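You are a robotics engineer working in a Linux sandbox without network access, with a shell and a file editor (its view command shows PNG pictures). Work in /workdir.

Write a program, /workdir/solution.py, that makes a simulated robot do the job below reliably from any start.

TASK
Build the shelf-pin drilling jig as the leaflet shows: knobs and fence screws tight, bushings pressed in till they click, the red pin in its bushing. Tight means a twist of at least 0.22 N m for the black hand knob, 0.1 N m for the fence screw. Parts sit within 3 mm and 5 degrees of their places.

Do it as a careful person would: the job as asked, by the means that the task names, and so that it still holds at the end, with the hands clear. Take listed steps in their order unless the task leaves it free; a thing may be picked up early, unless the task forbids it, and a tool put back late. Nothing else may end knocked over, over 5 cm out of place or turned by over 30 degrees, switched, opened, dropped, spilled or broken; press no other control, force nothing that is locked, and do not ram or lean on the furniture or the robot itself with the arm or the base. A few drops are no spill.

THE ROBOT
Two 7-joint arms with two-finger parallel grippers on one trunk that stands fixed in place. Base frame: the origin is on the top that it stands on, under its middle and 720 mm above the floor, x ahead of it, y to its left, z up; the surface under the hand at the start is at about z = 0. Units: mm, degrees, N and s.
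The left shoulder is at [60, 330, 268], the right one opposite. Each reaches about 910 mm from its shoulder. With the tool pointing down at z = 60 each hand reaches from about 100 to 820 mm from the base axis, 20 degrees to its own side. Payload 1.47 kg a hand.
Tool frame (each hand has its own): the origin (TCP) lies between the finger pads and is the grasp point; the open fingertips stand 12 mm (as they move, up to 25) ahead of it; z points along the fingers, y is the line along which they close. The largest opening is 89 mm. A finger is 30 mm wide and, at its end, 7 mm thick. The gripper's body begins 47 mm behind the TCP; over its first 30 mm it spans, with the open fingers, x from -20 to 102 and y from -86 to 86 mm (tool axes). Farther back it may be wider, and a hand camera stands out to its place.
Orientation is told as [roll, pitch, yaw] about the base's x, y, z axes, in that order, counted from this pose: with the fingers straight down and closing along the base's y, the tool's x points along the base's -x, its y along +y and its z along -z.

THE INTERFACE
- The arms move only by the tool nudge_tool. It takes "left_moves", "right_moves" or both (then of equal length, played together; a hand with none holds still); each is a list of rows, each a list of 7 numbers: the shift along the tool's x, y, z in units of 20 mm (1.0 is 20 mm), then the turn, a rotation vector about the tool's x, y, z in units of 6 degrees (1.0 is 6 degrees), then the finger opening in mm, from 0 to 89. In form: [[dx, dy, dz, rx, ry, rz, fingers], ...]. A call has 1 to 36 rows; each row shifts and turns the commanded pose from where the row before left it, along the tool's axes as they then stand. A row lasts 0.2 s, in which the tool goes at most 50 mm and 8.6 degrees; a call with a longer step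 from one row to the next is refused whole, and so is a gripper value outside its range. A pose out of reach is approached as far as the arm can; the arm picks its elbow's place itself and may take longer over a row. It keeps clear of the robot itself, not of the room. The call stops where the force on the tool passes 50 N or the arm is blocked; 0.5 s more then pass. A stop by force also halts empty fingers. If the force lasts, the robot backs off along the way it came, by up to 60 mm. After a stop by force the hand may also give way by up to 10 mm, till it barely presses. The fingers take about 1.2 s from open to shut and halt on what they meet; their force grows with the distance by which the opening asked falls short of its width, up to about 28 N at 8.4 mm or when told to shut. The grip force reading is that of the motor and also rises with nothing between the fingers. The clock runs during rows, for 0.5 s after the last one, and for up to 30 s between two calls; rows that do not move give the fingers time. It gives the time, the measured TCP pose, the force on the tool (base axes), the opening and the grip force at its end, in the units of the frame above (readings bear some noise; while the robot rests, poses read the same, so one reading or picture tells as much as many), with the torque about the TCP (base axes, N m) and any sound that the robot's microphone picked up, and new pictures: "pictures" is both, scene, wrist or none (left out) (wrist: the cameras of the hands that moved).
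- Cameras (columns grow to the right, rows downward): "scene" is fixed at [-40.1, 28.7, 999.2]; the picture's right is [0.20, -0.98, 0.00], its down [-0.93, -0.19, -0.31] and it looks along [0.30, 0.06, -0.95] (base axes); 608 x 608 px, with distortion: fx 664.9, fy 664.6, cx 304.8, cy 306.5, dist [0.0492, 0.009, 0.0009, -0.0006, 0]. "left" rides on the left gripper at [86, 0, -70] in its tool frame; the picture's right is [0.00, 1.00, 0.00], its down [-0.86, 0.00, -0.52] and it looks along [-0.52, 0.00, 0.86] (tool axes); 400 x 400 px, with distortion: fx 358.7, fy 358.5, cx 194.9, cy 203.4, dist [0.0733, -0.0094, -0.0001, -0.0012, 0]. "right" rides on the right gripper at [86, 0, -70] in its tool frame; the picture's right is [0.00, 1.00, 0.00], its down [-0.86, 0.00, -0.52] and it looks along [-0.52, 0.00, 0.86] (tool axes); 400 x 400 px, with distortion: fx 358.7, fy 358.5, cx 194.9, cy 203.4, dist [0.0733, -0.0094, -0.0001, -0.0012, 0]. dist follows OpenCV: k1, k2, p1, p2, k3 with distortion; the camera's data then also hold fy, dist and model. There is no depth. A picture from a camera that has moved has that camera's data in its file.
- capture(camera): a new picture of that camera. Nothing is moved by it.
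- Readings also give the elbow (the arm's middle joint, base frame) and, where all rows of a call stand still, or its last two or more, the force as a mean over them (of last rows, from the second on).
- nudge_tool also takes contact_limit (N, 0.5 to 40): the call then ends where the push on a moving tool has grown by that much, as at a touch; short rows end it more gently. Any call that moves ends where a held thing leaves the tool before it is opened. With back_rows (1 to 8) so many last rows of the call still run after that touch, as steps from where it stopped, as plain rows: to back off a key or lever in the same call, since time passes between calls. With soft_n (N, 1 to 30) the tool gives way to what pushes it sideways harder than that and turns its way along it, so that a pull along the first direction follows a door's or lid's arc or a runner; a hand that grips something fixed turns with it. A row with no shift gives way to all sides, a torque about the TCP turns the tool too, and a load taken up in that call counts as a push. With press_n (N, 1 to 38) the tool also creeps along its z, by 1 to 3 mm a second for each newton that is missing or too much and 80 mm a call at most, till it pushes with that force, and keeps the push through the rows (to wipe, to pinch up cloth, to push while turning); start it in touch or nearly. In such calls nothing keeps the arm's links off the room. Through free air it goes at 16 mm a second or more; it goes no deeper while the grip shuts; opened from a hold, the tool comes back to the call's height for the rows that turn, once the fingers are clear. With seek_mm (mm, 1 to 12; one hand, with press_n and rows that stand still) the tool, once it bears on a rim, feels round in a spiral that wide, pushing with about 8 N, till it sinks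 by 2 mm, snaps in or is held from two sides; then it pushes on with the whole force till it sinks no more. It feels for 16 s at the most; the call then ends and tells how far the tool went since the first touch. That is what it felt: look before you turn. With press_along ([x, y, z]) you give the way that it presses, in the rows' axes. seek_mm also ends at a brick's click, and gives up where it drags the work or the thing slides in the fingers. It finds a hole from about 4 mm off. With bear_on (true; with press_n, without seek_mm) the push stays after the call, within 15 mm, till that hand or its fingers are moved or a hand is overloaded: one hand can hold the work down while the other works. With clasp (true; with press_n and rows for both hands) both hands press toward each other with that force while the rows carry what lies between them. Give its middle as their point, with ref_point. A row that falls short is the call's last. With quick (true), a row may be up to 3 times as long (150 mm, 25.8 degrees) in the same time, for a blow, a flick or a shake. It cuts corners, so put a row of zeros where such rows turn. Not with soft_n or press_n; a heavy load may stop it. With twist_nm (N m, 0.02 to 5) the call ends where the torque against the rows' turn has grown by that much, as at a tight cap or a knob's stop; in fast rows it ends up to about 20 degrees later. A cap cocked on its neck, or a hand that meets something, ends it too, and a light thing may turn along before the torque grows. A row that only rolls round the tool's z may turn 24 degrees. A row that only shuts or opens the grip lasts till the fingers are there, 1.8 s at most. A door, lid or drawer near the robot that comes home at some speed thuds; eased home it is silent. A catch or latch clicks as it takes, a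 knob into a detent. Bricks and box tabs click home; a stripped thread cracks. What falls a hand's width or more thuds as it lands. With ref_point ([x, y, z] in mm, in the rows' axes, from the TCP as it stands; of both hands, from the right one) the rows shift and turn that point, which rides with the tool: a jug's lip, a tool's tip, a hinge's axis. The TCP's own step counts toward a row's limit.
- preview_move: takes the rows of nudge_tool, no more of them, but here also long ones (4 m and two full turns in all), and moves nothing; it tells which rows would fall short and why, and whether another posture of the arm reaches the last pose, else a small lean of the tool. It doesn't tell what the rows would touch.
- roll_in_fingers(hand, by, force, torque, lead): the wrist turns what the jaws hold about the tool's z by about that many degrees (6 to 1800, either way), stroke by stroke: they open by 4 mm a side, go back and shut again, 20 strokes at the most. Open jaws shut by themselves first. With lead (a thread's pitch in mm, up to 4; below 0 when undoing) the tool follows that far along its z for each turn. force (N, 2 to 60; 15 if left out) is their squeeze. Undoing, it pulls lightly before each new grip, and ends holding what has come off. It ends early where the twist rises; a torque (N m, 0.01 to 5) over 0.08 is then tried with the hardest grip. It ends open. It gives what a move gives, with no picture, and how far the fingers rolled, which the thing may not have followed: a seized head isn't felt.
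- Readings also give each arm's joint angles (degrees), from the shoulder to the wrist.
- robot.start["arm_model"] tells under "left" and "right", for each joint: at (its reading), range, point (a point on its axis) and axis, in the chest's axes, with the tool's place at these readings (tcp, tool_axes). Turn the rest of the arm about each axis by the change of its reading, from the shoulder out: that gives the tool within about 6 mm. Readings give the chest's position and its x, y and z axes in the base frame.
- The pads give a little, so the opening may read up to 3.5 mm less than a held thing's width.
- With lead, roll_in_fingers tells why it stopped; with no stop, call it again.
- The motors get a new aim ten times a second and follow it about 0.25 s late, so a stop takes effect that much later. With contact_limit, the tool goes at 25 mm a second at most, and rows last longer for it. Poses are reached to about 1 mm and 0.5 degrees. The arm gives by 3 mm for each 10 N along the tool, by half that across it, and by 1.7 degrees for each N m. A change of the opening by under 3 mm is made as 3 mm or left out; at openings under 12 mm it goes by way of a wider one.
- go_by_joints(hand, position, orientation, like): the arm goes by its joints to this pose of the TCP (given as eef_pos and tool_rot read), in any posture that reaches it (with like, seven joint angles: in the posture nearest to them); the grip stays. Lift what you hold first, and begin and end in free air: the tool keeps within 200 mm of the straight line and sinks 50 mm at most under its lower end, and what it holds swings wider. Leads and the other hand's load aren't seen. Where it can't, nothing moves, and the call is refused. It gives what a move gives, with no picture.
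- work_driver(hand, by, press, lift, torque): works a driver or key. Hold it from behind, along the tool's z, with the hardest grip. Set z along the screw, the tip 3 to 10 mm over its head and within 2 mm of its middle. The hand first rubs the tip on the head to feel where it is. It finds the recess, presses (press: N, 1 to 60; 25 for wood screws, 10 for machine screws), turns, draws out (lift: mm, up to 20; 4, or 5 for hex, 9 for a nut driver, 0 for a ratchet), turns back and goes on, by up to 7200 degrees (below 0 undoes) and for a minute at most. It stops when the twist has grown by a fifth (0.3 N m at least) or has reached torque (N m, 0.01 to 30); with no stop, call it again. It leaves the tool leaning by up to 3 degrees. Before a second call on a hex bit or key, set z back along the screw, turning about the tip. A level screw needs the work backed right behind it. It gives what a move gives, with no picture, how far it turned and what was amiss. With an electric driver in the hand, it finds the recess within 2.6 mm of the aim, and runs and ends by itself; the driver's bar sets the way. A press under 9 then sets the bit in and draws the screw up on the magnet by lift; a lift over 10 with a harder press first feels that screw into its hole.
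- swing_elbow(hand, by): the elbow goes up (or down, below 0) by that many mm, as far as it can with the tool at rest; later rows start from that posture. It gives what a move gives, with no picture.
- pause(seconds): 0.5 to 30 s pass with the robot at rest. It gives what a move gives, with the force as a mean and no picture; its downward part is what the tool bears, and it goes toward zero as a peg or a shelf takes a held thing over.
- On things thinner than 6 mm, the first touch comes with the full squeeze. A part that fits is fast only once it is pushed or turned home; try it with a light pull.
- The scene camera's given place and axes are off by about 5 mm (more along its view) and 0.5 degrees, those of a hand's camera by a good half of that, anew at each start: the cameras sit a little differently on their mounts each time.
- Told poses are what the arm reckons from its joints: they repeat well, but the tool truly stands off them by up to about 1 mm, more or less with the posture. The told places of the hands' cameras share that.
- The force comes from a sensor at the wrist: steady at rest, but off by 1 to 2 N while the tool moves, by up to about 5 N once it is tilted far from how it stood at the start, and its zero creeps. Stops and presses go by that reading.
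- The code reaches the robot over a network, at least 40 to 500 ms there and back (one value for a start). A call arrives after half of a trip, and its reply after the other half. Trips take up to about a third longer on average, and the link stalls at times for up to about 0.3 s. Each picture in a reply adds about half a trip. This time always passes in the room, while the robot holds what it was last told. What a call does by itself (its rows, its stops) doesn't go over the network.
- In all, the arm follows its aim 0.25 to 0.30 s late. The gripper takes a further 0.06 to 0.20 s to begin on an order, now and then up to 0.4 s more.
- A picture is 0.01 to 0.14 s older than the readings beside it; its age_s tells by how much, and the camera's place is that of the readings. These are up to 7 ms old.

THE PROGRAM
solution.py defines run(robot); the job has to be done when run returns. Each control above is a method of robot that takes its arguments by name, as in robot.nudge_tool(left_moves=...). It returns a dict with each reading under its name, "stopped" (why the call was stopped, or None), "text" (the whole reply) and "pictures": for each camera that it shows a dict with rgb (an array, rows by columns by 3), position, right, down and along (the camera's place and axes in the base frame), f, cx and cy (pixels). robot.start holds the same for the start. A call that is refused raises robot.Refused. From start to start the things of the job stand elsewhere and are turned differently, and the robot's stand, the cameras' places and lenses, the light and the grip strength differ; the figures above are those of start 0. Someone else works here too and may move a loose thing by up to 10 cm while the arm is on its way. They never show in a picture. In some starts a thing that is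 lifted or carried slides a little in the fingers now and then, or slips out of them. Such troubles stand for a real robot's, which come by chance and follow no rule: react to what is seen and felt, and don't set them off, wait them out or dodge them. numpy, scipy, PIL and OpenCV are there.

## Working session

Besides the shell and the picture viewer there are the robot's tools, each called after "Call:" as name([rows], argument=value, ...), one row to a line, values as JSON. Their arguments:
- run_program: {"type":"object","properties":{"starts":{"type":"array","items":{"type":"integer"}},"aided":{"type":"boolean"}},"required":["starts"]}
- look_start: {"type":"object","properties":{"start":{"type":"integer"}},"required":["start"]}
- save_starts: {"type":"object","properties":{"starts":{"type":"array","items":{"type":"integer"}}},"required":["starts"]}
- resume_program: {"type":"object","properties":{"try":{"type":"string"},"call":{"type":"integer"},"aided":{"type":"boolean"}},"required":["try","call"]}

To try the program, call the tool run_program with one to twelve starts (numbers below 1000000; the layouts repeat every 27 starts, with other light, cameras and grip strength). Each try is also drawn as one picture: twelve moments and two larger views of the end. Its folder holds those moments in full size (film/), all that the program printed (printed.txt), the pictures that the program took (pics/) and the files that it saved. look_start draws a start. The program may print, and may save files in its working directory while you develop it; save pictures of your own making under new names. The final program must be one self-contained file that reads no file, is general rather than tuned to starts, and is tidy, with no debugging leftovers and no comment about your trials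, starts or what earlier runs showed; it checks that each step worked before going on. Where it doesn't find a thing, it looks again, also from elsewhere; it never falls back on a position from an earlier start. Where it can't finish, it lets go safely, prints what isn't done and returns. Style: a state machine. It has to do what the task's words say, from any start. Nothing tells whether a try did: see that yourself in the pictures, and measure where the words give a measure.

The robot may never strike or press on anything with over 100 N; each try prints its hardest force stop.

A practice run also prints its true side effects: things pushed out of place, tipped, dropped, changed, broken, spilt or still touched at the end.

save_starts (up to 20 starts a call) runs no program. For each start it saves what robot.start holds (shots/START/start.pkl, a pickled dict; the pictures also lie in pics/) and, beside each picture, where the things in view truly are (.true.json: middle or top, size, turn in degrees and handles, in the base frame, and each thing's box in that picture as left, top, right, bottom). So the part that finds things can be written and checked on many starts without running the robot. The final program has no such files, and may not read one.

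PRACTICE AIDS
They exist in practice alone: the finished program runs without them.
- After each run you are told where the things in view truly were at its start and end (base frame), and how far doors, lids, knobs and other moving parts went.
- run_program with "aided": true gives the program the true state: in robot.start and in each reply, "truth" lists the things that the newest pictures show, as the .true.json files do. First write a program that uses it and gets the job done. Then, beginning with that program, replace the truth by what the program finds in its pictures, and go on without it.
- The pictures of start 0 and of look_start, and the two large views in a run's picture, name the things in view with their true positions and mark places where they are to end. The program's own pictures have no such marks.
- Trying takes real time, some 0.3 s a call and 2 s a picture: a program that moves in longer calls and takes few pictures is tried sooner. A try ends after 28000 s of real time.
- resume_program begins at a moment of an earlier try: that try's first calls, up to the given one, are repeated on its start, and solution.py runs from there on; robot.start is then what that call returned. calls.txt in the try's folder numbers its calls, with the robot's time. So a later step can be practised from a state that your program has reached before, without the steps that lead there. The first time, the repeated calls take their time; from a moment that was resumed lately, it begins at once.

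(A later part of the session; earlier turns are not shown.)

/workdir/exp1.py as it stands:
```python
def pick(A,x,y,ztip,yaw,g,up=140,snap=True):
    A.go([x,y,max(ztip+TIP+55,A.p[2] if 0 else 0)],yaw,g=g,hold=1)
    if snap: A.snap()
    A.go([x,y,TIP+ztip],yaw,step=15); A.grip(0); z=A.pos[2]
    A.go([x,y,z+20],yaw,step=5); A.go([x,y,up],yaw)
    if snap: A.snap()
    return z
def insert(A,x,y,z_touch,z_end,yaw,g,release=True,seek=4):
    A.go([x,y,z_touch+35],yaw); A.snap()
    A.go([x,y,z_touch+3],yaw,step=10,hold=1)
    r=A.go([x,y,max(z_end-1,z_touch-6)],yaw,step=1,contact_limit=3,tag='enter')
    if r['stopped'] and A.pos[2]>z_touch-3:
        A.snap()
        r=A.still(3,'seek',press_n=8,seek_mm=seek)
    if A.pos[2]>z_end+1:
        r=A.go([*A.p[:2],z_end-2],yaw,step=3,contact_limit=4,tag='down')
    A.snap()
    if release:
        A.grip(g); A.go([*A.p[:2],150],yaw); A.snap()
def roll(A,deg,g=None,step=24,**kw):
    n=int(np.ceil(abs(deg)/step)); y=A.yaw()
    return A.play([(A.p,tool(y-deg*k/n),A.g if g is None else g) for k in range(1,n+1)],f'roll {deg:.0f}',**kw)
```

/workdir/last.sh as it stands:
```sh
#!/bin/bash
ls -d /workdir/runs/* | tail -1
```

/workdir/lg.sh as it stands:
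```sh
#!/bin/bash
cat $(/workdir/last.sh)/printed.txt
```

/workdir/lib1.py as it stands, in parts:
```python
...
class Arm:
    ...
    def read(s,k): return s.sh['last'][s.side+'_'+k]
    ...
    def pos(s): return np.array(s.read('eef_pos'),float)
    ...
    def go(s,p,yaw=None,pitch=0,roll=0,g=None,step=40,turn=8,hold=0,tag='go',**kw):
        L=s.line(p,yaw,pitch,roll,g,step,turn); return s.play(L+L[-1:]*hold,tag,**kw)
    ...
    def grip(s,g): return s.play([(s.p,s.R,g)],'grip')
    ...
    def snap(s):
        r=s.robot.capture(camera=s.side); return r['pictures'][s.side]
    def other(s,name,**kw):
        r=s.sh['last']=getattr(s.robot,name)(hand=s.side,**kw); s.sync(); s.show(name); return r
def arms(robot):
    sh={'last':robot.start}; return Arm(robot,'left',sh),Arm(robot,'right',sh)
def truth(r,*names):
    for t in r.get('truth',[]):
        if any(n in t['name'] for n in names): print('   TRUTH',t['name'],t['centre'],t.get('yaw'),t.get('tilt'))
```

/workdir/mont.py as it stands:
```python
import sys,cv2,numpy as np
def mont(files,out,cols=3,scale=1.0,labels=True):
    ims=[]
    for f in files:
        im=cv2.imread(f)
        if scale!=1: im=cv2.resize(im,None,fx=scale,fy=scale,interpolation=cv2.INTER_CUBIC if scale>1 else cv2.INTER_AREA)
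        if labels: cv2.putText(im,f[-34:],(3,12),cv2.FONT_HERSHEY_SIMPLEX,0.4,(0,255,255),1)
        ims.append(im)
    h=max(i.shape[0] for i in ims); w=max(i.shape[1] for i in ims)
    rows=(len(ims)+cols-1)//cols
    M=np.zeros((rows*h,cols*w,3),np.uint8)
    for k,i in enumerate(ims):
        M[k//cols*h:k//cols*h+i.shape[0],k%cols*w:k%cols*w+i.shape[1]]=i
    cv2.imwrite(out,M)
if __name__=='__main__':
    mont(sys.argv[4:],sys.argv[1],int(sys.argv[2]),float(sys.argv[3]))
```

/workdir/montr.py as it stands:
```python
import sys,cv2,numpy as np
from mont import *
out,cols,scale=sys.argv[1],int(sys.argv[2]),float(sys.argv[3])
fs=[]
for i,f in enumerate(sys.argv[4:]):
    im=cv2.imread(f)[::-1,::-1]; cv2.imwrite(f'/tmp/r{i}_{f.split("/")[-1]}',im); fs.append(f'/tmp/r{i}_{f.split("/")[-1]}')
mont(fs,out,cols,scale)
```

View /workdir/m1.png

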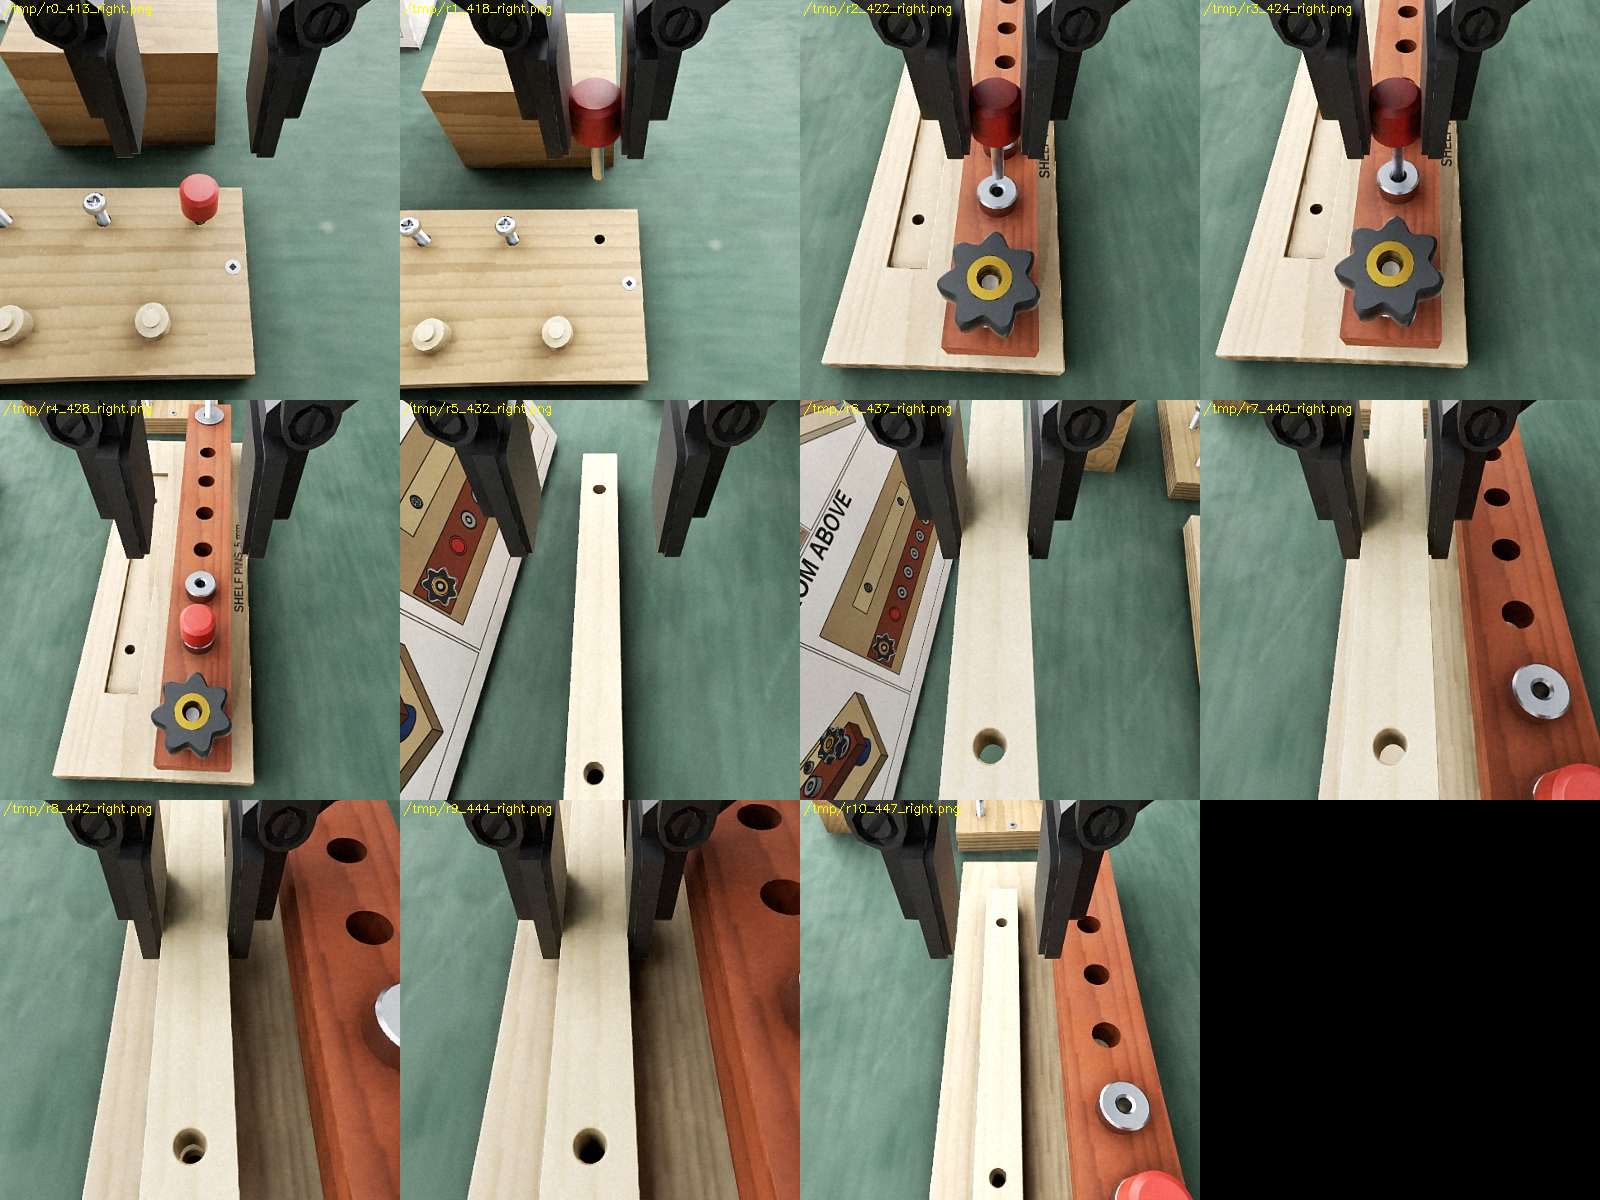

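```bash
cd /workdir && tail -1 runs/018_start0/calls.txt && cat > solution.py <<'EOF'
exec(open('/workdir/lib1.py').read()); exec(open('/workdir/exp1.py').read())
def run(robot):
    L,R=arms(robot); L.g=0; R.g=27
    c=np.array([270.2,60.8]); a=np.radians(-91.9); u=-np.array([np.cos(a),np.sin(a)]); n=np.array([u[1],-u[0]])
    for y,d in ((-145,70),(-195,-70)):
        R.go([280,-100,170],-90); R.go([280,-130,170],0)
        pick(R,306,y,31,0,28)
        R.go([260,-100,160],-90); h=c+25*n+d*u
        R.go([*h,160],-90); R.go([*h,100],-90,hold=1); R.snap()
        R.go([*h,60],-90,step=1,contact_limit=3,tag='enter'); R.snap()
        R.grip(20); R.go([*h,130],-90); R.snap()
        truth(robot.capture(camera='scene'),'screw')
    R.go([300,-100,300],-90); R.go([340,-202,330],0,g=70); R.snap()
    R.go([404,-202,300],0); R.snap()
    R.go([404,-202,195],0,step=10,contact_limit=5); R.snap()
    R.grip(0); R.snap()
    R.go([404,-202,290],0,step=5,contact_limit=15); R.snap()
    r=robot.capture(camera='scene'); print([t for t in r['truth'] if 'driver' in t['name']])
EOF
```

```text
393 505.6 s capture
```

Call:
resume_program(try="runs/018_start0", call=393, aided=true)

```text
start 0: the program ran to its end; ended at 576 s after 51 calls; force stops 0; side effects: sj tool power is still touched; picture: runs/019_start0/film.png
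truly, at the start (base frame, mm): jig base middle [270.0, 60.0, 37.0], turned -90.0 degrees; guide bar middle [373.0, 77.0, 9.0], turned -91.0 degrees; jig fence middle [446.0, 43.0, 10.0], turned -82.0 degrees; jig spacer middle [382.0, 282.0, 10.0], turned -81.0 degrees; fender washer middle [254.0, -165.0, 29.0], turned -90.0 degrees; jig spacer middle [350.0, 346.0, 10.0], turned -115.0 degrees; fender washer middle [254.0, -225.0, 29.0], turned -77.0 degrees; index pin middle [306.0, -245.0, 26.0], turned -90.0 degrees; drill bushing middle [254.0, 365.0, 21.0], turned -90.0 degrees; drill bushing middle [254.0, 315.0, 21.0], turned -90.0 degrees; drill bushing middle [254.0, 265.0, 21.0], turned -90.0 degrees; drill bushing middle [306.0, 365.0, 21.0], turned -90.0 degrees; drill bushing middle [306.0, 315.0, 21.0], turned -90.0 degrees; drill bushing middle [306.0, 265.0, 21.0], turned -90.0 degrees; black hand knob middle [444.0, 220.0, 11.0], turned -88.0 degrees; fence screw middle [306.0, -145.0, 21.0], turned -90.0 degrees
truly, at the end (base frame, mm): jig base middle [270.0, 61.0, 37.0], turned -92.0 degrees; guide bar middle [248.0, 62.0, 47.0], turned -92.0 degrees; jig fence middle [295.0, 60.0, 24.0], turned -93.0 degrees; fender washer middle [244.0, -63.0, 57.0], turned -76.0 degrees; index pin middle [252.0, 142.0, 59.0], turned -167.0 degrees; drill bushing middle [254.0, 365.0, 21.0], turned -90.0 degrees; drill bushing middle [254.0, 315.0, 21.0], turned -90.0 degrees; drill bushing middle [252.0, 142.0, 53.0], turned -90.0 degrees; drill bushing middle [306.0, 365.0, 21.0], turned -90.0 degrees; drill bushing middle [306.0, 315.0, 21.0], turned -90.0 degrees; drill bushing middle [250.0, 110.0, 53.0], turned -85.0 degrees; black hand knob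 middle [254.0, 186.0, 69.0], turned 44.0 degrees; fence screw middle [298.0, 129.0, 27.0], turned -180.0 degrees; black hand knob middle [440.0, 309.0, 11.0], turned -65.0 degrees; fence screw middle [292.0, -10.0, 27.0], turned -177.0 degrees; orange electric screwdriver middle [404.0, -203.0, 254.0], turned -90.0 degrees
truly, parts that move: orange electric screwdriver direction bar slides from -5 (shut) to 5 (open) mm: 5 at the start, 5 to 5 on the way, 5 at the end; orange electric screwdriver shaft turns from 0 (shut) to 360 (open) degrees: 0 at the start, 0 to 0 on the way, 0 at the end
 0.02, -0.02] w 19.7 0.0 j7 -132.6  
 541.3 r go: [307.2, -195.0, 110.8] [0.0, 0.0, 0.1] F [0.0, -0.2, -0.1] T [0.04, 0.01, -0.02] w 27.5 0.2 j7 -141.9  
 542.8 r go: [306.9, -195.6, 55.3] [-0.1, 0.1, 0.1] F [0.0, -0.3, -0.3] T [0.05, 0.01, -0.02] w 27.5 0.1 j7 -143.0  
 544.2 r grip: [306.6, -194.7, 56.1] [-0.1, 0.0, 0.1] F [0.1, -0.2, -0.4] T [0.05, 0.02, -0.03] w 10.8 27.9 j7 -142.8  
 545.6 r go: [307.0, -195.1, 75.6] [-0.1, 0.0, 0.1] F [0.2, -0.2, -0.1] T [0.03, 0.04, -0.03] w 10.8 27.8 j7 -142.4  
 546.6 r go: [306.1, -195.4, 140.2] [-0.1, 0.0, 0.1] F [0.3, 0.1, -0.1] T [0.0, 0.05, -0.03] w 10.8 28.2 j7 -141.6  
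 549.7 r go: [260.9, -100.9, 160.7] [0.0, 0.4, -89.8] F [0.2, -0.3, -0.1] T [0.04, 0.02, -0.03] w 10.8 28.3 j7 -47.2  
 551.0 r go: [293.6, -10.2, 160.0] [0.0, -0.1, -89.8] F [0.0, -0.3, -0.3] T [0.05, -0.01, -0.02] w 10.8 28.4 j7 -38.9  
 552.2 r go: [292.9, -9.8, 100.1] [0.1, 0.0, -89.8] F [0.1, -0.2, -0.3] T [0.04, 0.01, -0.03] w 10.8 27.9 j7 -36.8  
 556.1 r enter: [293.0, -10.5, 85.1] [0.0, -0.1, -89.8] F [-0.1, -0.1, -0.3] T [0.03, 0.02, -0.02] w 10.8 27.3 j7 -36.1 stopped in row 17 (right hand): the force on the tool changed by as much as was asked; the commanded pose now  
 557.3 r grip: [293.1, -10.4, 85.2] [0.0, -0.1, -89.8] F [0.1, -0.1, -0.5] T [0.03, 0.01, -0.02] w 19.7 0.0 j7 -36.1  
 558.3 r go: [293.1, -10.7, 130.0] [0.1, 0.0, -89.8] F [-0.1, -0.4, -0.6] T [0.06, -0.01, -0.02] w 19.7 0.0 j7 -38.2  
   TRUTH fence screw [298.0, 129.0, 27.0] -180.0 0
   TRUTH fence screw [292.0, -10.0, 27.0] -177.0 0
   TRUTH orange electric screwdriver direction bar [399.0, -202.0, 108.0] None None
 560.2 r go: [299.5, -101.0, 300.1] [0.0, 0.3, -90.3] F [0.1, -0.1, -0.3] T [0.02, 0.0, -0.03] w 19.7 0.0 j7 -50.2  
 563.4 r go: [339.9, -202.8, 329.9] [0.1, 0.1, 0.0] F [0.1, -0.2, -0.1] T [0.04, 0.02, -0.03] w 69.1 0.1 j7 -144.7  
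 564.4 r go: [404.1, -203.1, 300.1] [0.0, 0.3, 0.0] F [0.1, 0.0, -0.1] T [0.01, 0.02, -0.03] w 69.1 0.0 j7 -150.7  
 569.3 r go: [403.3, -202.7, 195.5] [0.1, 0.1, -0.1] F [0.3, 0.0, -0.2] T [0.0, 0.04, -0.03] w 69.1 0.1 j7 -151.2  
 571.3 r grip: [403.3, -202.6, 195.7] [0.1, 0.1, -0.1] F [0.2, 0.0, 0.0] T [0.0, 0.03, -0.02] w 42.1 27.4 j7 -151.2  
 575.8 r go: [403.3, -202.7, 290.7] [0.1, 0.1, -0.1] F [0.1, -0.1, -3.4] T [0.01, 0.0, -0.03] w 42.1 27.1 j7 -150.8  
[{'name': 'orange electric screwdriver', 'centre': [404.0, -203.0, 254.0], 'size': [42.0, 42.0, 134.0], 'yaw': -90.0, 'tilt': 1, 'foot_top_z': [186.0, 321.0]}]
```

```bash
cd /workdir && ./lg.sh | grep -v '^left_\|^right_' | cut -c1-170 | grep -v 'r go' ; python montr.py m1.png 5 0.8 $(ls $(./last.sh)/pics/*right.png | tail -15)
```

```text
 514.6 r grip: [306.8, -145.0, 54.8] [0.2, 0.0, 0.0] F [0.0, -0.1, -0.2] T [0.03, 0.0, -0.02] w 10.8 28.4 j7 -138.8  
 532.6 r enter: [297.8, 129.7, 60.9] [0.0, 0.1, -90.0] F [0.3, 0.0, -0.1] T [0.03, 0.07, -0.01] w 10.8 28.4 j7 -21.1 stopped in row 4 (right hand): the force on the tool 
 533.9 r grip: [297.8, 129.7, 60.9] [0.0, 0.1, -90.0] F [0.3, -0.3, -0.4] T [0.05, 0.05, -0.02] w 19.7 0.1 j7 -21.1  
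   TRUTH fence screw [298.0, 129.0, 27.0] -180.0 0
   TRUTH fence screw [306.0, -195.0, 21.0] -90.0 0
 544.2 r grip: [306.6, -194.7, 56.1] [-0.1, 0.0, 0.1] F [0.1, -0.2, -0.4] T [0.05, 0.02, -0.03] w 10.8 27.9 j7 -142.8  
 556.1 r enter: [293.0, -10.5, 85.1] [0.0, -0.1, -89.8] F [-0.1, -0.1, -0.3] T [0.03, 0.02, -0.02] w 10.8 27.3 j7 -36.1 stopped in row 17 (right hand): the force on the t
 557.3 r grip: [293.1, -10.4, 85.2] [0.0, -0.1, -89.8] F [0.1, -0.1, -0.5] T [0.03, 0.01, -0.02] w 19.7 0.0 j7 -36.1  
   TRUTH fence screw [298.0, 129.0, 27.0] -180.0 0
   TRUTH fence screw [292.0, -10.0, 27.0] -177.0 0
   TRUTH orange electric screwdriver direction bar [399.0, -202.0, 108.0] None None
 571.3 r grip: [403.3, -202.6, 195.7] [0.1, 0.1, -0.1] F [0.2, 0.0, 0.0] T [0.0, 0.03, -0.02] w 42.1 27.4 j7 -151.2  
[{'name': 'orange electric screwdriver', 'centre': [404.0, -203.0, 254.0], 'size': [42.0, 42.0, 134.0], 'yaw': -90.0, 'tilt': 1, 'foot_top_z': [186.0, 321.0]}]
```

View /workdir/m1.png

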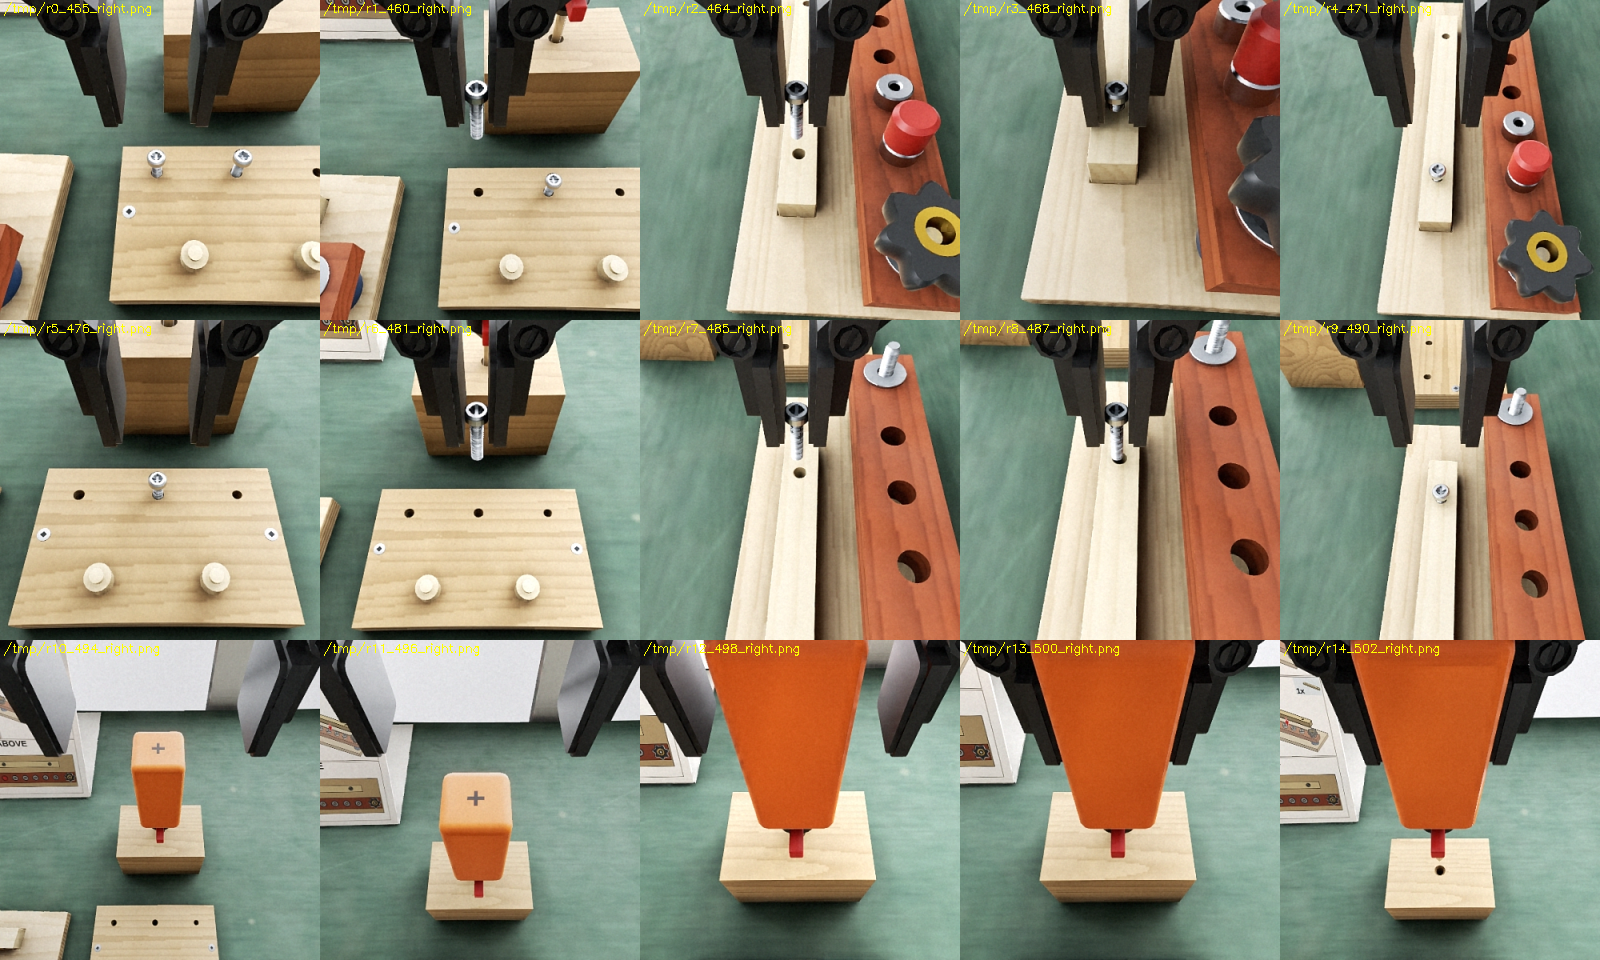

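```bash
cd /workdir && tail -14 runs/019_start0/calls.txt && cat > solution.py <<'EOF'
exec(open('/workdir/lib1.py').read()); exec(open('/workdir/exp1.py').read())
def drv(robot):
    r=robot.capture(camera='scene'); print([(t['name'][-12:],t['centre'],t.get('tilt'),t.get('foot_top_z')) for t in r['truth'] if 'driver' in t['name'] or 'screw' in t['name'] or 'base' in t['name']])
def run(robot):
    L,R=arms(robot); L.g=0; R.g=70
    R.go([404,-202,300],-90); R.snap()
    R.go([404,-202,200],-90,step=10,contact_limit=5)
    R.grip(0); R.snap()
    R.go([404,-202,225],-90,step=5,contact_limit=15); R.snap()
    R.go([404,-202,290],-90,step=5,contact_limit=15); R.snap()
    drv(robot)
    R.go([294,20,290],-90); R.snap()
    R.go([294,20,180],-90,step=2,contact_limit=3,tag='touch'); R.snap()
    drv(robot)
    z=R.pos[2]
    R.go([294,20,z+25],-90); R.go([292.4,-10,z+25],-90); R.go([292.4,-10,z+15],-90,hold=1); R.snap()
    r=R.other('work_driver',by=3600,press=12,lift=4,torque=0.3); print(r['text']); R.snap()
    drv(robot)
    R.go([*R.p[:2],z+25],-90); R.snap()
EOF
```

```text
431 558.4 s capture
432 558.4 s capture
433 560.2 s nudge_tool
434 563.4 s nudge_tool
435 563.4 s capture
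436 564.4 s nudge_tool
437 564.5 s capture
438 569.3 s nudge_tool
439 569.4 s capture
440 571.3 s nudge_tool
441 571.4 s capture
442 575.8 s nudge_tool
443 575.9 s capture
444 576.0 s capture
```

Call:
resume_program(try="runs/019_start0", call=436, aided=true)

```text
start 0: the program ran to its end; ended at 621 s after 24 calls; force stops 0; side effects: sj tool power is still touched; picture: runs/020_start0/film.png
truly, at the start (base frame, mm): jig base middle [270.0, 60.0, 37.0], turned -90.0 degrees; guide bar middle [373.0, 77.0, 9.0], turned -91.0 degrees; jig fence middle [446.0, 43.0, 10.0], turned -82.0 degrees; jig spacer middle [382.0, 282.0, 10.0], turned -81.0 degrees; fender washer middle [254.0, -165.0, 29.0], turned -90.0 degrees; jig spacer middle [350.0, 346.0, 10.0], turned -115.0 degrees; fender washer middle [254.0, -225.0, 29.0], turned -77.0 degrees; index pin middle [306.0, -245.0, 26.0], turned -90.0 degrees; drill bushing middle [254.0, 365.0, 21.0], turned -90.0 degrees; drill bushing middle [254.0, 315.0, 21.0], turned -90.0 degrees; drill bushing middle [254.0, 265.0, 21.0], turned -90.0 degrees; drill bushing middle [306.0, 365.0, 21.0], turned -90.0 degrees; drill bushing middle [306.0, 315.0, 21.0], turned -90.0 degrees; drill bushing middle [306.0, 265.0, 21.0], turned -90.0 degrees; black hand knob middle [444.0, 220.0, 11.0], turned -88.0 degrees; fence screw middle [306.0, -145.0, 21.0], turned -90.0 degrees
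truly, at the end (base frame, mm): jig base middle [271.0, 60.0, 37.0], turned -94.0 degrees; guide bar middle [249.0, 62.0, 47.0], turned -93.0 degrees; jig fence middle [296.0, 59.0, 24.0], turned -94.0 degrees; fender washer middle [257.0, 186.0, 57.0], turned -94.0 degrees; jig spacer middle [257.0, 186.0, 28.0], turned -119.0 degrees; fender washer middle [242.0, -63.0, 57.0], turned -77.0 degrees; index pin middle [254.0, 142.0, 59.0], turned -168.0 degrees; drill bushing middle [254.0, 365.0, 21.0], turned -90.0 degrees; drill bushing middle [254.0, 315.0, 21.0], turned -90.0 degrees; drill bushing middle [254.0, 142.0, 53.0], turned -91.0 degrees; drill bushing middle [306.0, 365.0, 21.0], turned -90.0 degrees; drill bushing middle [306.0, 315.0, 21.0], turned -90.0 degrees; drill bushing middle [252.0, 110.0, 53.0], turned -86.0 degrees; black hand knob middle [257.0, 186.0, 69.0], turned 43.0 degrees; fence screw middle [300.0, 129.0, 27.0], turned 179.0 degrees; black hand knob middle [440.0, 309.0, 11.0], turned -65.0 degrees
 [0.2, -0.1, -0.1] T [0.02, 0.03, -0.03] w 69.1 0.2 j7 -66.2  
 574.0 r grip: [404.0, -201.1, 199.8] [0.1, 0.1, -90.0] F [0.1, -0.1, 0.0] T [0.02, 0.01, -0.02] w 42.1 27.5 j7 -66.2  
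 575.8 r go: [404.0, -201.5, 225.1] [0.3, 0.2, -90.0] F [0.1, -0.1, -3.3] T [0.02, 0.0, -0.03] w 42.1 27.7 j7 -66.1  
 579.0 r go: [403.4, -201.1, 289.9] [0.3, 0.2, -90.0] F [0.1, -0.1, -3.4] T [0.02, 0.02, -0.03] w 42.1 27.3 j7 -65.3  
[('jig base', [270.0, 61.0, 37.0], 0, [0.0, 74.0]), ('fence screw', [298.0, 129.0, 27.0], 0, [10.0, 44.0])]
 582.0 r go: [294.7, 20.0, 289.8] [0.2, 0.2, -90.0] F [0.2, -0.2, -3.2] T [0.04, 0.03, -0.03] w 42.1 27.5 j7 -35.7  
 589.4 r touch: [294.8, 19.7, 227.8] [0.2, 0.1, -90.0] F [0.2, 0.0, -2.2] T [-0.01, 0.03, -0.03] w 42.1 27.3 j7 -35.5 stopped in row 33 (right hand): the force on the tool changed by as much as was asked; the commanded pose now  
[('jig base', [270.0, 61.0, 37.0], 0, [0.0, 74.0]), ('fence screw', [298.0, 129.0, 27.0], 0, [10.0, 44.0])]
 590.4 r go: [293.2, 19.8, 251.7] [0.1, 0.1, -90.0] F [0.5, -0.5, -3.3] T [0.08, 0.06, -0.04] w 42.1 27.8 j7 -35.5  
 591.9 r go: [291.9, -8.6, 252.4] [0.2, 0.1, -90.0] F [0.1, -0.1, -3.3] T [0.02, 0.01, -0.02] w 42.1 27.8 j7 -38.1  
 592.9 r go: [291.7, -8.9, 242.4] [0.2, 0.2, -90.0] F [0.2, 0.0, -3.2] T [0.01, 0.02, -0.02] w 42.1 27.5 j7 -38.1  
 619.1 r work_driver: [288.9, -11.2, 228.8] [0.8, 0.5, -88.7] F [0.6, 0.1, -5.6] T [0.06, 0.0, 0.08] w 42.1 27.2 j7 -39.3 the twist has grown {'heard': 'click', 'turned': 0.0}
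time_s: 619.1
left_eef_pos: [281.2, 329.9, 299.7]
left_tool_rot: [-0.2, -0.1, -90.0]
left_contact_force: [0.5, -0.3, 0.1]
left_wrist_torque: [0.05, 0.08, -0.01]
left_gripper_width: 0.0
left_finger_force: 22.8
left_joint angles: [-7.2, -52.6, 4.5, 145.5, 3.6, 87.2, 85.3]
left_elbow: [-139.1, 301.0, 488.0]
right_eef_pos: [288.9, -11.2, 228.8]
right_tool_rot: [0.8, 0.5, -88.7]
right_contact_force: [0.6, 0.1, -5.6]
right_wrist_torque: [0.06, 0.0, 0.08]
right_gripper_width: 42.1
right_finger_force: 27.2
right_joint angles: [43.5, -15.6, 10.2, 132.9, 2.8, 61.6, -39.3]
right_elbow: [33.1, -343.0, 563.9]
chest position: [-0.1, -0.0, 268.1]
chest axes: [[1.0, 0.0, -0.0001], [0.0, 1.0, 0.0], [0.0001, 0.0, 1.0]]
heard: click
turned: 0.0
stopped: the twist has grown
[('jig base', [272.0, 61.0, 37.0], 0, [0.0, 74.0]), ('fence screw', [301.0, 129.0, 27.0], 0, [10.0, 44.0])]
 620.4 r go: [289.1, -11.6, 254.0] [-0.1, 0.0, -90.2] F [0.9, -0.6, -2.9] T [0.09, 0.1, -0.04] w 42.1 27.4 j7 -38.2
```

```bash
cd /workdir && ./lg.sh | grep -v '^left_\|^right_' | cut -c1-470 ; python montr.py m1.png 5 0.8 $(ls $(./last.sh)/pics/*right.png | tail -9)
```

```text
 567.4 r go: [403.6, -201.1, 299.7] [0.1, 0.1, -90.1] F [0.0, 0.0, -0.2] T [0.02, 0.01, -0.03] w 69.1 0.1 j7 -65.6  
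 572.1 r go: [404.1, -201.1, 199.8] [0.1, 0.1, -90.0] F [0.2, -0.1, -0.1] T [0.02, 0.03, -0.03] w 69.1 0.2 j7 -66.2  
 574.0 r grip: [404.0, -201.1, 199.8] [0.1, 0.1, -90.0] F [0.1, -0.1, 0.0] T [0.02, 0.01, -0.02] w 42.1 27.5 j7 -66.2  
 575.8 r go: [404.0, -201.5, 225.1] [0.3, 0.2, -90.0] F [0.1, -0.1, -3.3] T [0.02, 0.0, -0.03] w 42.1 27.7 j7 -66.1  
 579.0 r go: [403.4, -201.1, 289.9] [0.3, 0.2, -90.0] F [0.1, -0.1, -3.4] T [0.02, 0.02, -0.03] w 42.1 27.3 j7 -65.3  
[('jig base', [270.0, 61.0, 37.0], 0, [0.0, 74.0]), ('fence screw', [298.0, 129.0, 27.0], 0, [10.0, 44.0])]
 582.0 r go: [294.7, 20.0, 289.8] [0.2, 0.2, -90.0] F [0.2, -0.2, -3.2] T [0.04, 0.03, -0.03] w 42.1 27.5 j7 -35.7  
 589.4 r touch: [294.8, 19.7, 227.8] [0.2, 0.1, -90.0] F [0.2, 0.0, -2.2] T [-0.01, 0.03, -0.03] w 42.1 27.3 j7 -35.5 stopped in row 33 (right hand): the force on the tool changed by as much as was asked; the commanded pose now  
[('jig base', [270.0, 61.0, 37.0], 0, [0.0, 74.0]), ('fence screw', [298.0, 129.0, 27.0], 0, [10.0, 44.0])]
 590.4 r go: [293.2, 19.8, 251.7] [0.1, 0.1, -90.0] F [0.5, -0.5, -3.3] T [0.08, 0.06, -0.04] w 42.1 27.8 j7 -35.5  
 591.9 r go: [291.9, -8.6, 252.4] [0.2, 0.1, -90.0] F [0.1, -0.1, -3.3] T [0.02, 0.01, -0.02] w 42.1 27.8 j7 -38.1  
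 592.9 r go: [291.7, -8.9, 242.4] [0.2, 0.2, -90.0] F [0.2, 0.0, -3.2] T [0.01, 0.02, -0.02] w 42.1 27.5 j7 -38.1  
 619.1 r work_driver: [288.9, -11.2, 228.8] [0.8, 0.5, -88.7] F [0.6, 0.1, -5.6] T [0.06, 0.0, 0.08] w 42.1 27.2 j7 -39.3 the twist has grown {'heard': 'click', 'turned': 0.0}
time_s: 619.1
chest position: [-0.1, -0.0, 268.1]
chest axes: [[1.0, 0.0, -0.0001], [0.0, 1.0, 0.0], [0.0001, 0.0, 1.0]]
heard: click
turned: 0.0
stopped: the twist has grown
[('jig base', [272.0, 61.0, 37.0], 0, [0.0, 74.0]), ('fence screw', [301.0, 129.0, 27.0], 0, [10.0, 44.0])]
 620.4 r go: [289.1, -11.6, 254.0] [-0.1, 0.0, -90.2] F [0.9, -0.6, -2.9] T [0.09, 0.1, -0.04] w 42.1 27.4 j7 -38.2  
```

View /workdir/m1.png

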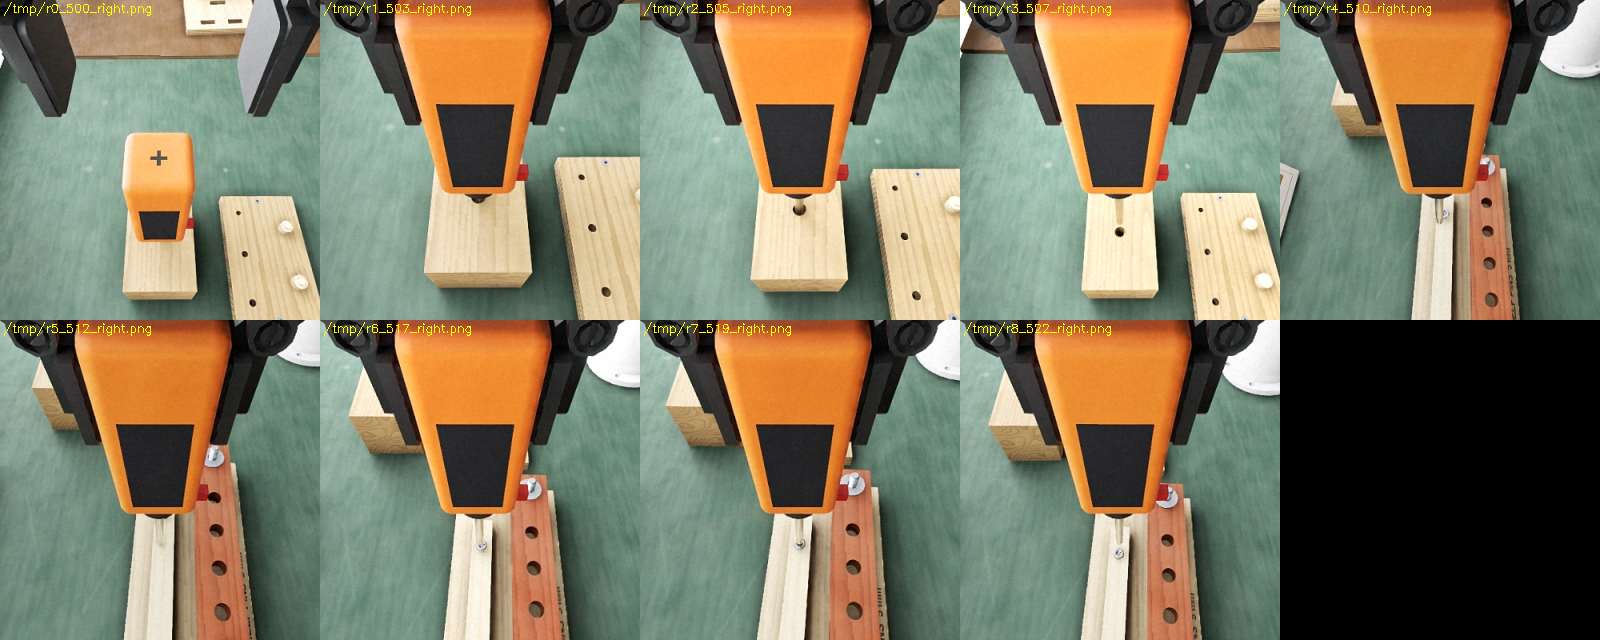

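```bash
cd /workdir && python mont.py m1.png 6 0.5 $(for i in $(seq 0 23); do echo shots/$i/pics/000_scene.png; done)
```

```text
(no output)
```

View /workdir/m1.png

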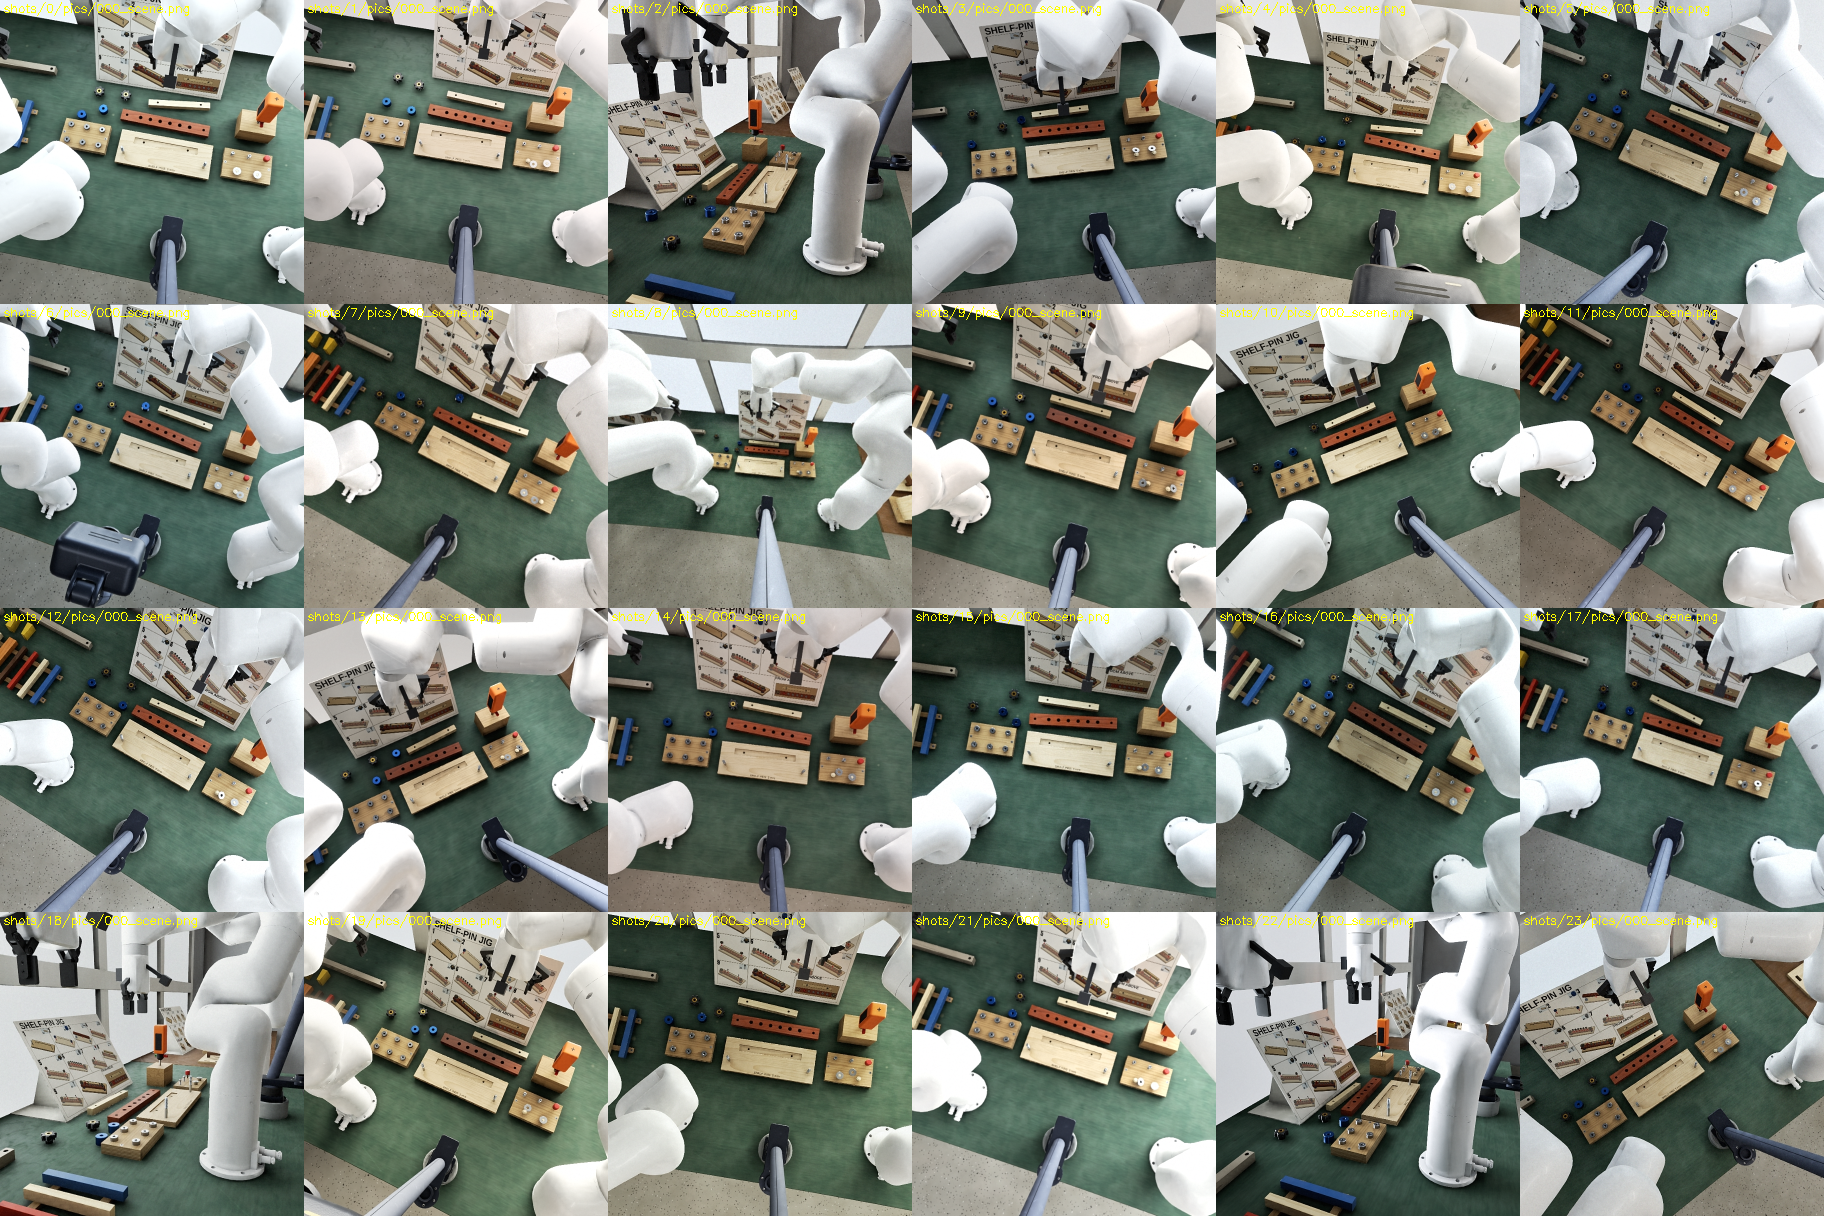

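```bash
cd /workdir && cat > solution.py <<'EOF'
exec(open('/workdir/lib1.py').read())
def run(robot):
    L,R=arms(robot); views=[]; T={}
    def note(r):
        for t in r.get('truth',[]):
            l=T.setdefault(t['name'],[])
            l[:]=[q for q in l if np.hypot(*(np.array(q['centre'])-t['centre'])[:2])>8]+[t]
    note(robot.start)
    def look(A,tag,p,yaw,**kw):
        A.go(p,yaw,hold=1,tag=tag,**kw); r=robot.capture(camera=A.side); note(r)
        views.append(dict(tag=tag,side=A.side,pic=r['pictures'][A.side],pos=A.pos,rot=A.rot,width=A.read('gripper_width'),joints=A.read('joint angles'),truth=r.get('truth')))
    at=lambda n:[np.array(t['centre'][:2]) for t in T.get(n,[])]
    R.go([R.p[0],R.p[1],340]); R.go([250,-300,340],0,g=89)
    look(L,'over',[400,400,300],-90,g=89); look(L,'over',[300,400,300],-90); look(L,'over',[330,200,300],-90)
    b=at('jig base')[0]; c=b+[30,0]
    for yaw in (-90,-180,-270,-355): look(L,'cal',[*c,130],yaw)
    for yaw in (-355,-180): look(L,'calhi',[*(c+[-50*np.cos(np.radians(yaw)),0]),250],yaw)
    look(L,'fingers',[*b,130],-90,g=40); look(L,'fingers',[*b,130],-90,g=20)
    look(L,'stud',[*(b+[-23,-125]),150],-90,g=30); look(L,'stud',[*(b+[-23,125]),150],-90)
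    for q in ([-16,205],[36,305]):
        for yaw in (-90,-180): look(L,'bushing',[*(b+q),110],yaw,g=36)
    L.go([*L.p[:2],130],-90)
    for n in ('jig spacer','black hand knob'):
        for q in at(n):
            L.go([*q,130],-90,g=50); look(L,n,[*q,100],-90); L.go([*q,130],-90)
    L.go([280,400,300],-90)
    look(R,'over',[230,-170,320],0); look(R,'over',[250,60,300],0)
    for yaw in (0,-90,-180,-270): look(R,'cal',[*c,130],yaw)
    for yaw in (-180,0): look(R,'calhi',[*(c+[-50*np.cos(np.radians(yaw)),0]),250],yaw)
    look(R,'fingers',[*b,130],0,g=40); look(R,'fingers',[*b,130],0,g=20)
    look(R,'stud',[*(b+[-23,125]),150],0,g=24); look(R,'stud',[*(b+[-23,-125]),150],0)
    for q in ([-16,-225],[-16,-285]): look(R,'washer',[*(b+q),100],0,g=40)
    for q in ([36,-305],[36,-255],[36,-205]): look(R,'small',[*(b+q),110],0,g=30)
    R.go([*(b+[-16,-200]),130],0)
    look(R,'washer',[*(b+[-16,-255]),130],-70,g=40)
    R.go([*b,150],-90)
    for n in ('guide bar','jig fence'):
        q=at(n)[0]; look(R,n,[*q,200],-90,g=55); look(R,n,[*q,110],-90); R.go([*q,200],-90)
    R.go([*(b+[50,-60]),320],-90)
    look(R,'driver',[*at('orange electric screwdriver')[0],300],-90,g=70)
    pickle.dump(views,open('views.pkl','wb'))
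EOF
```

```text
(no output)
```

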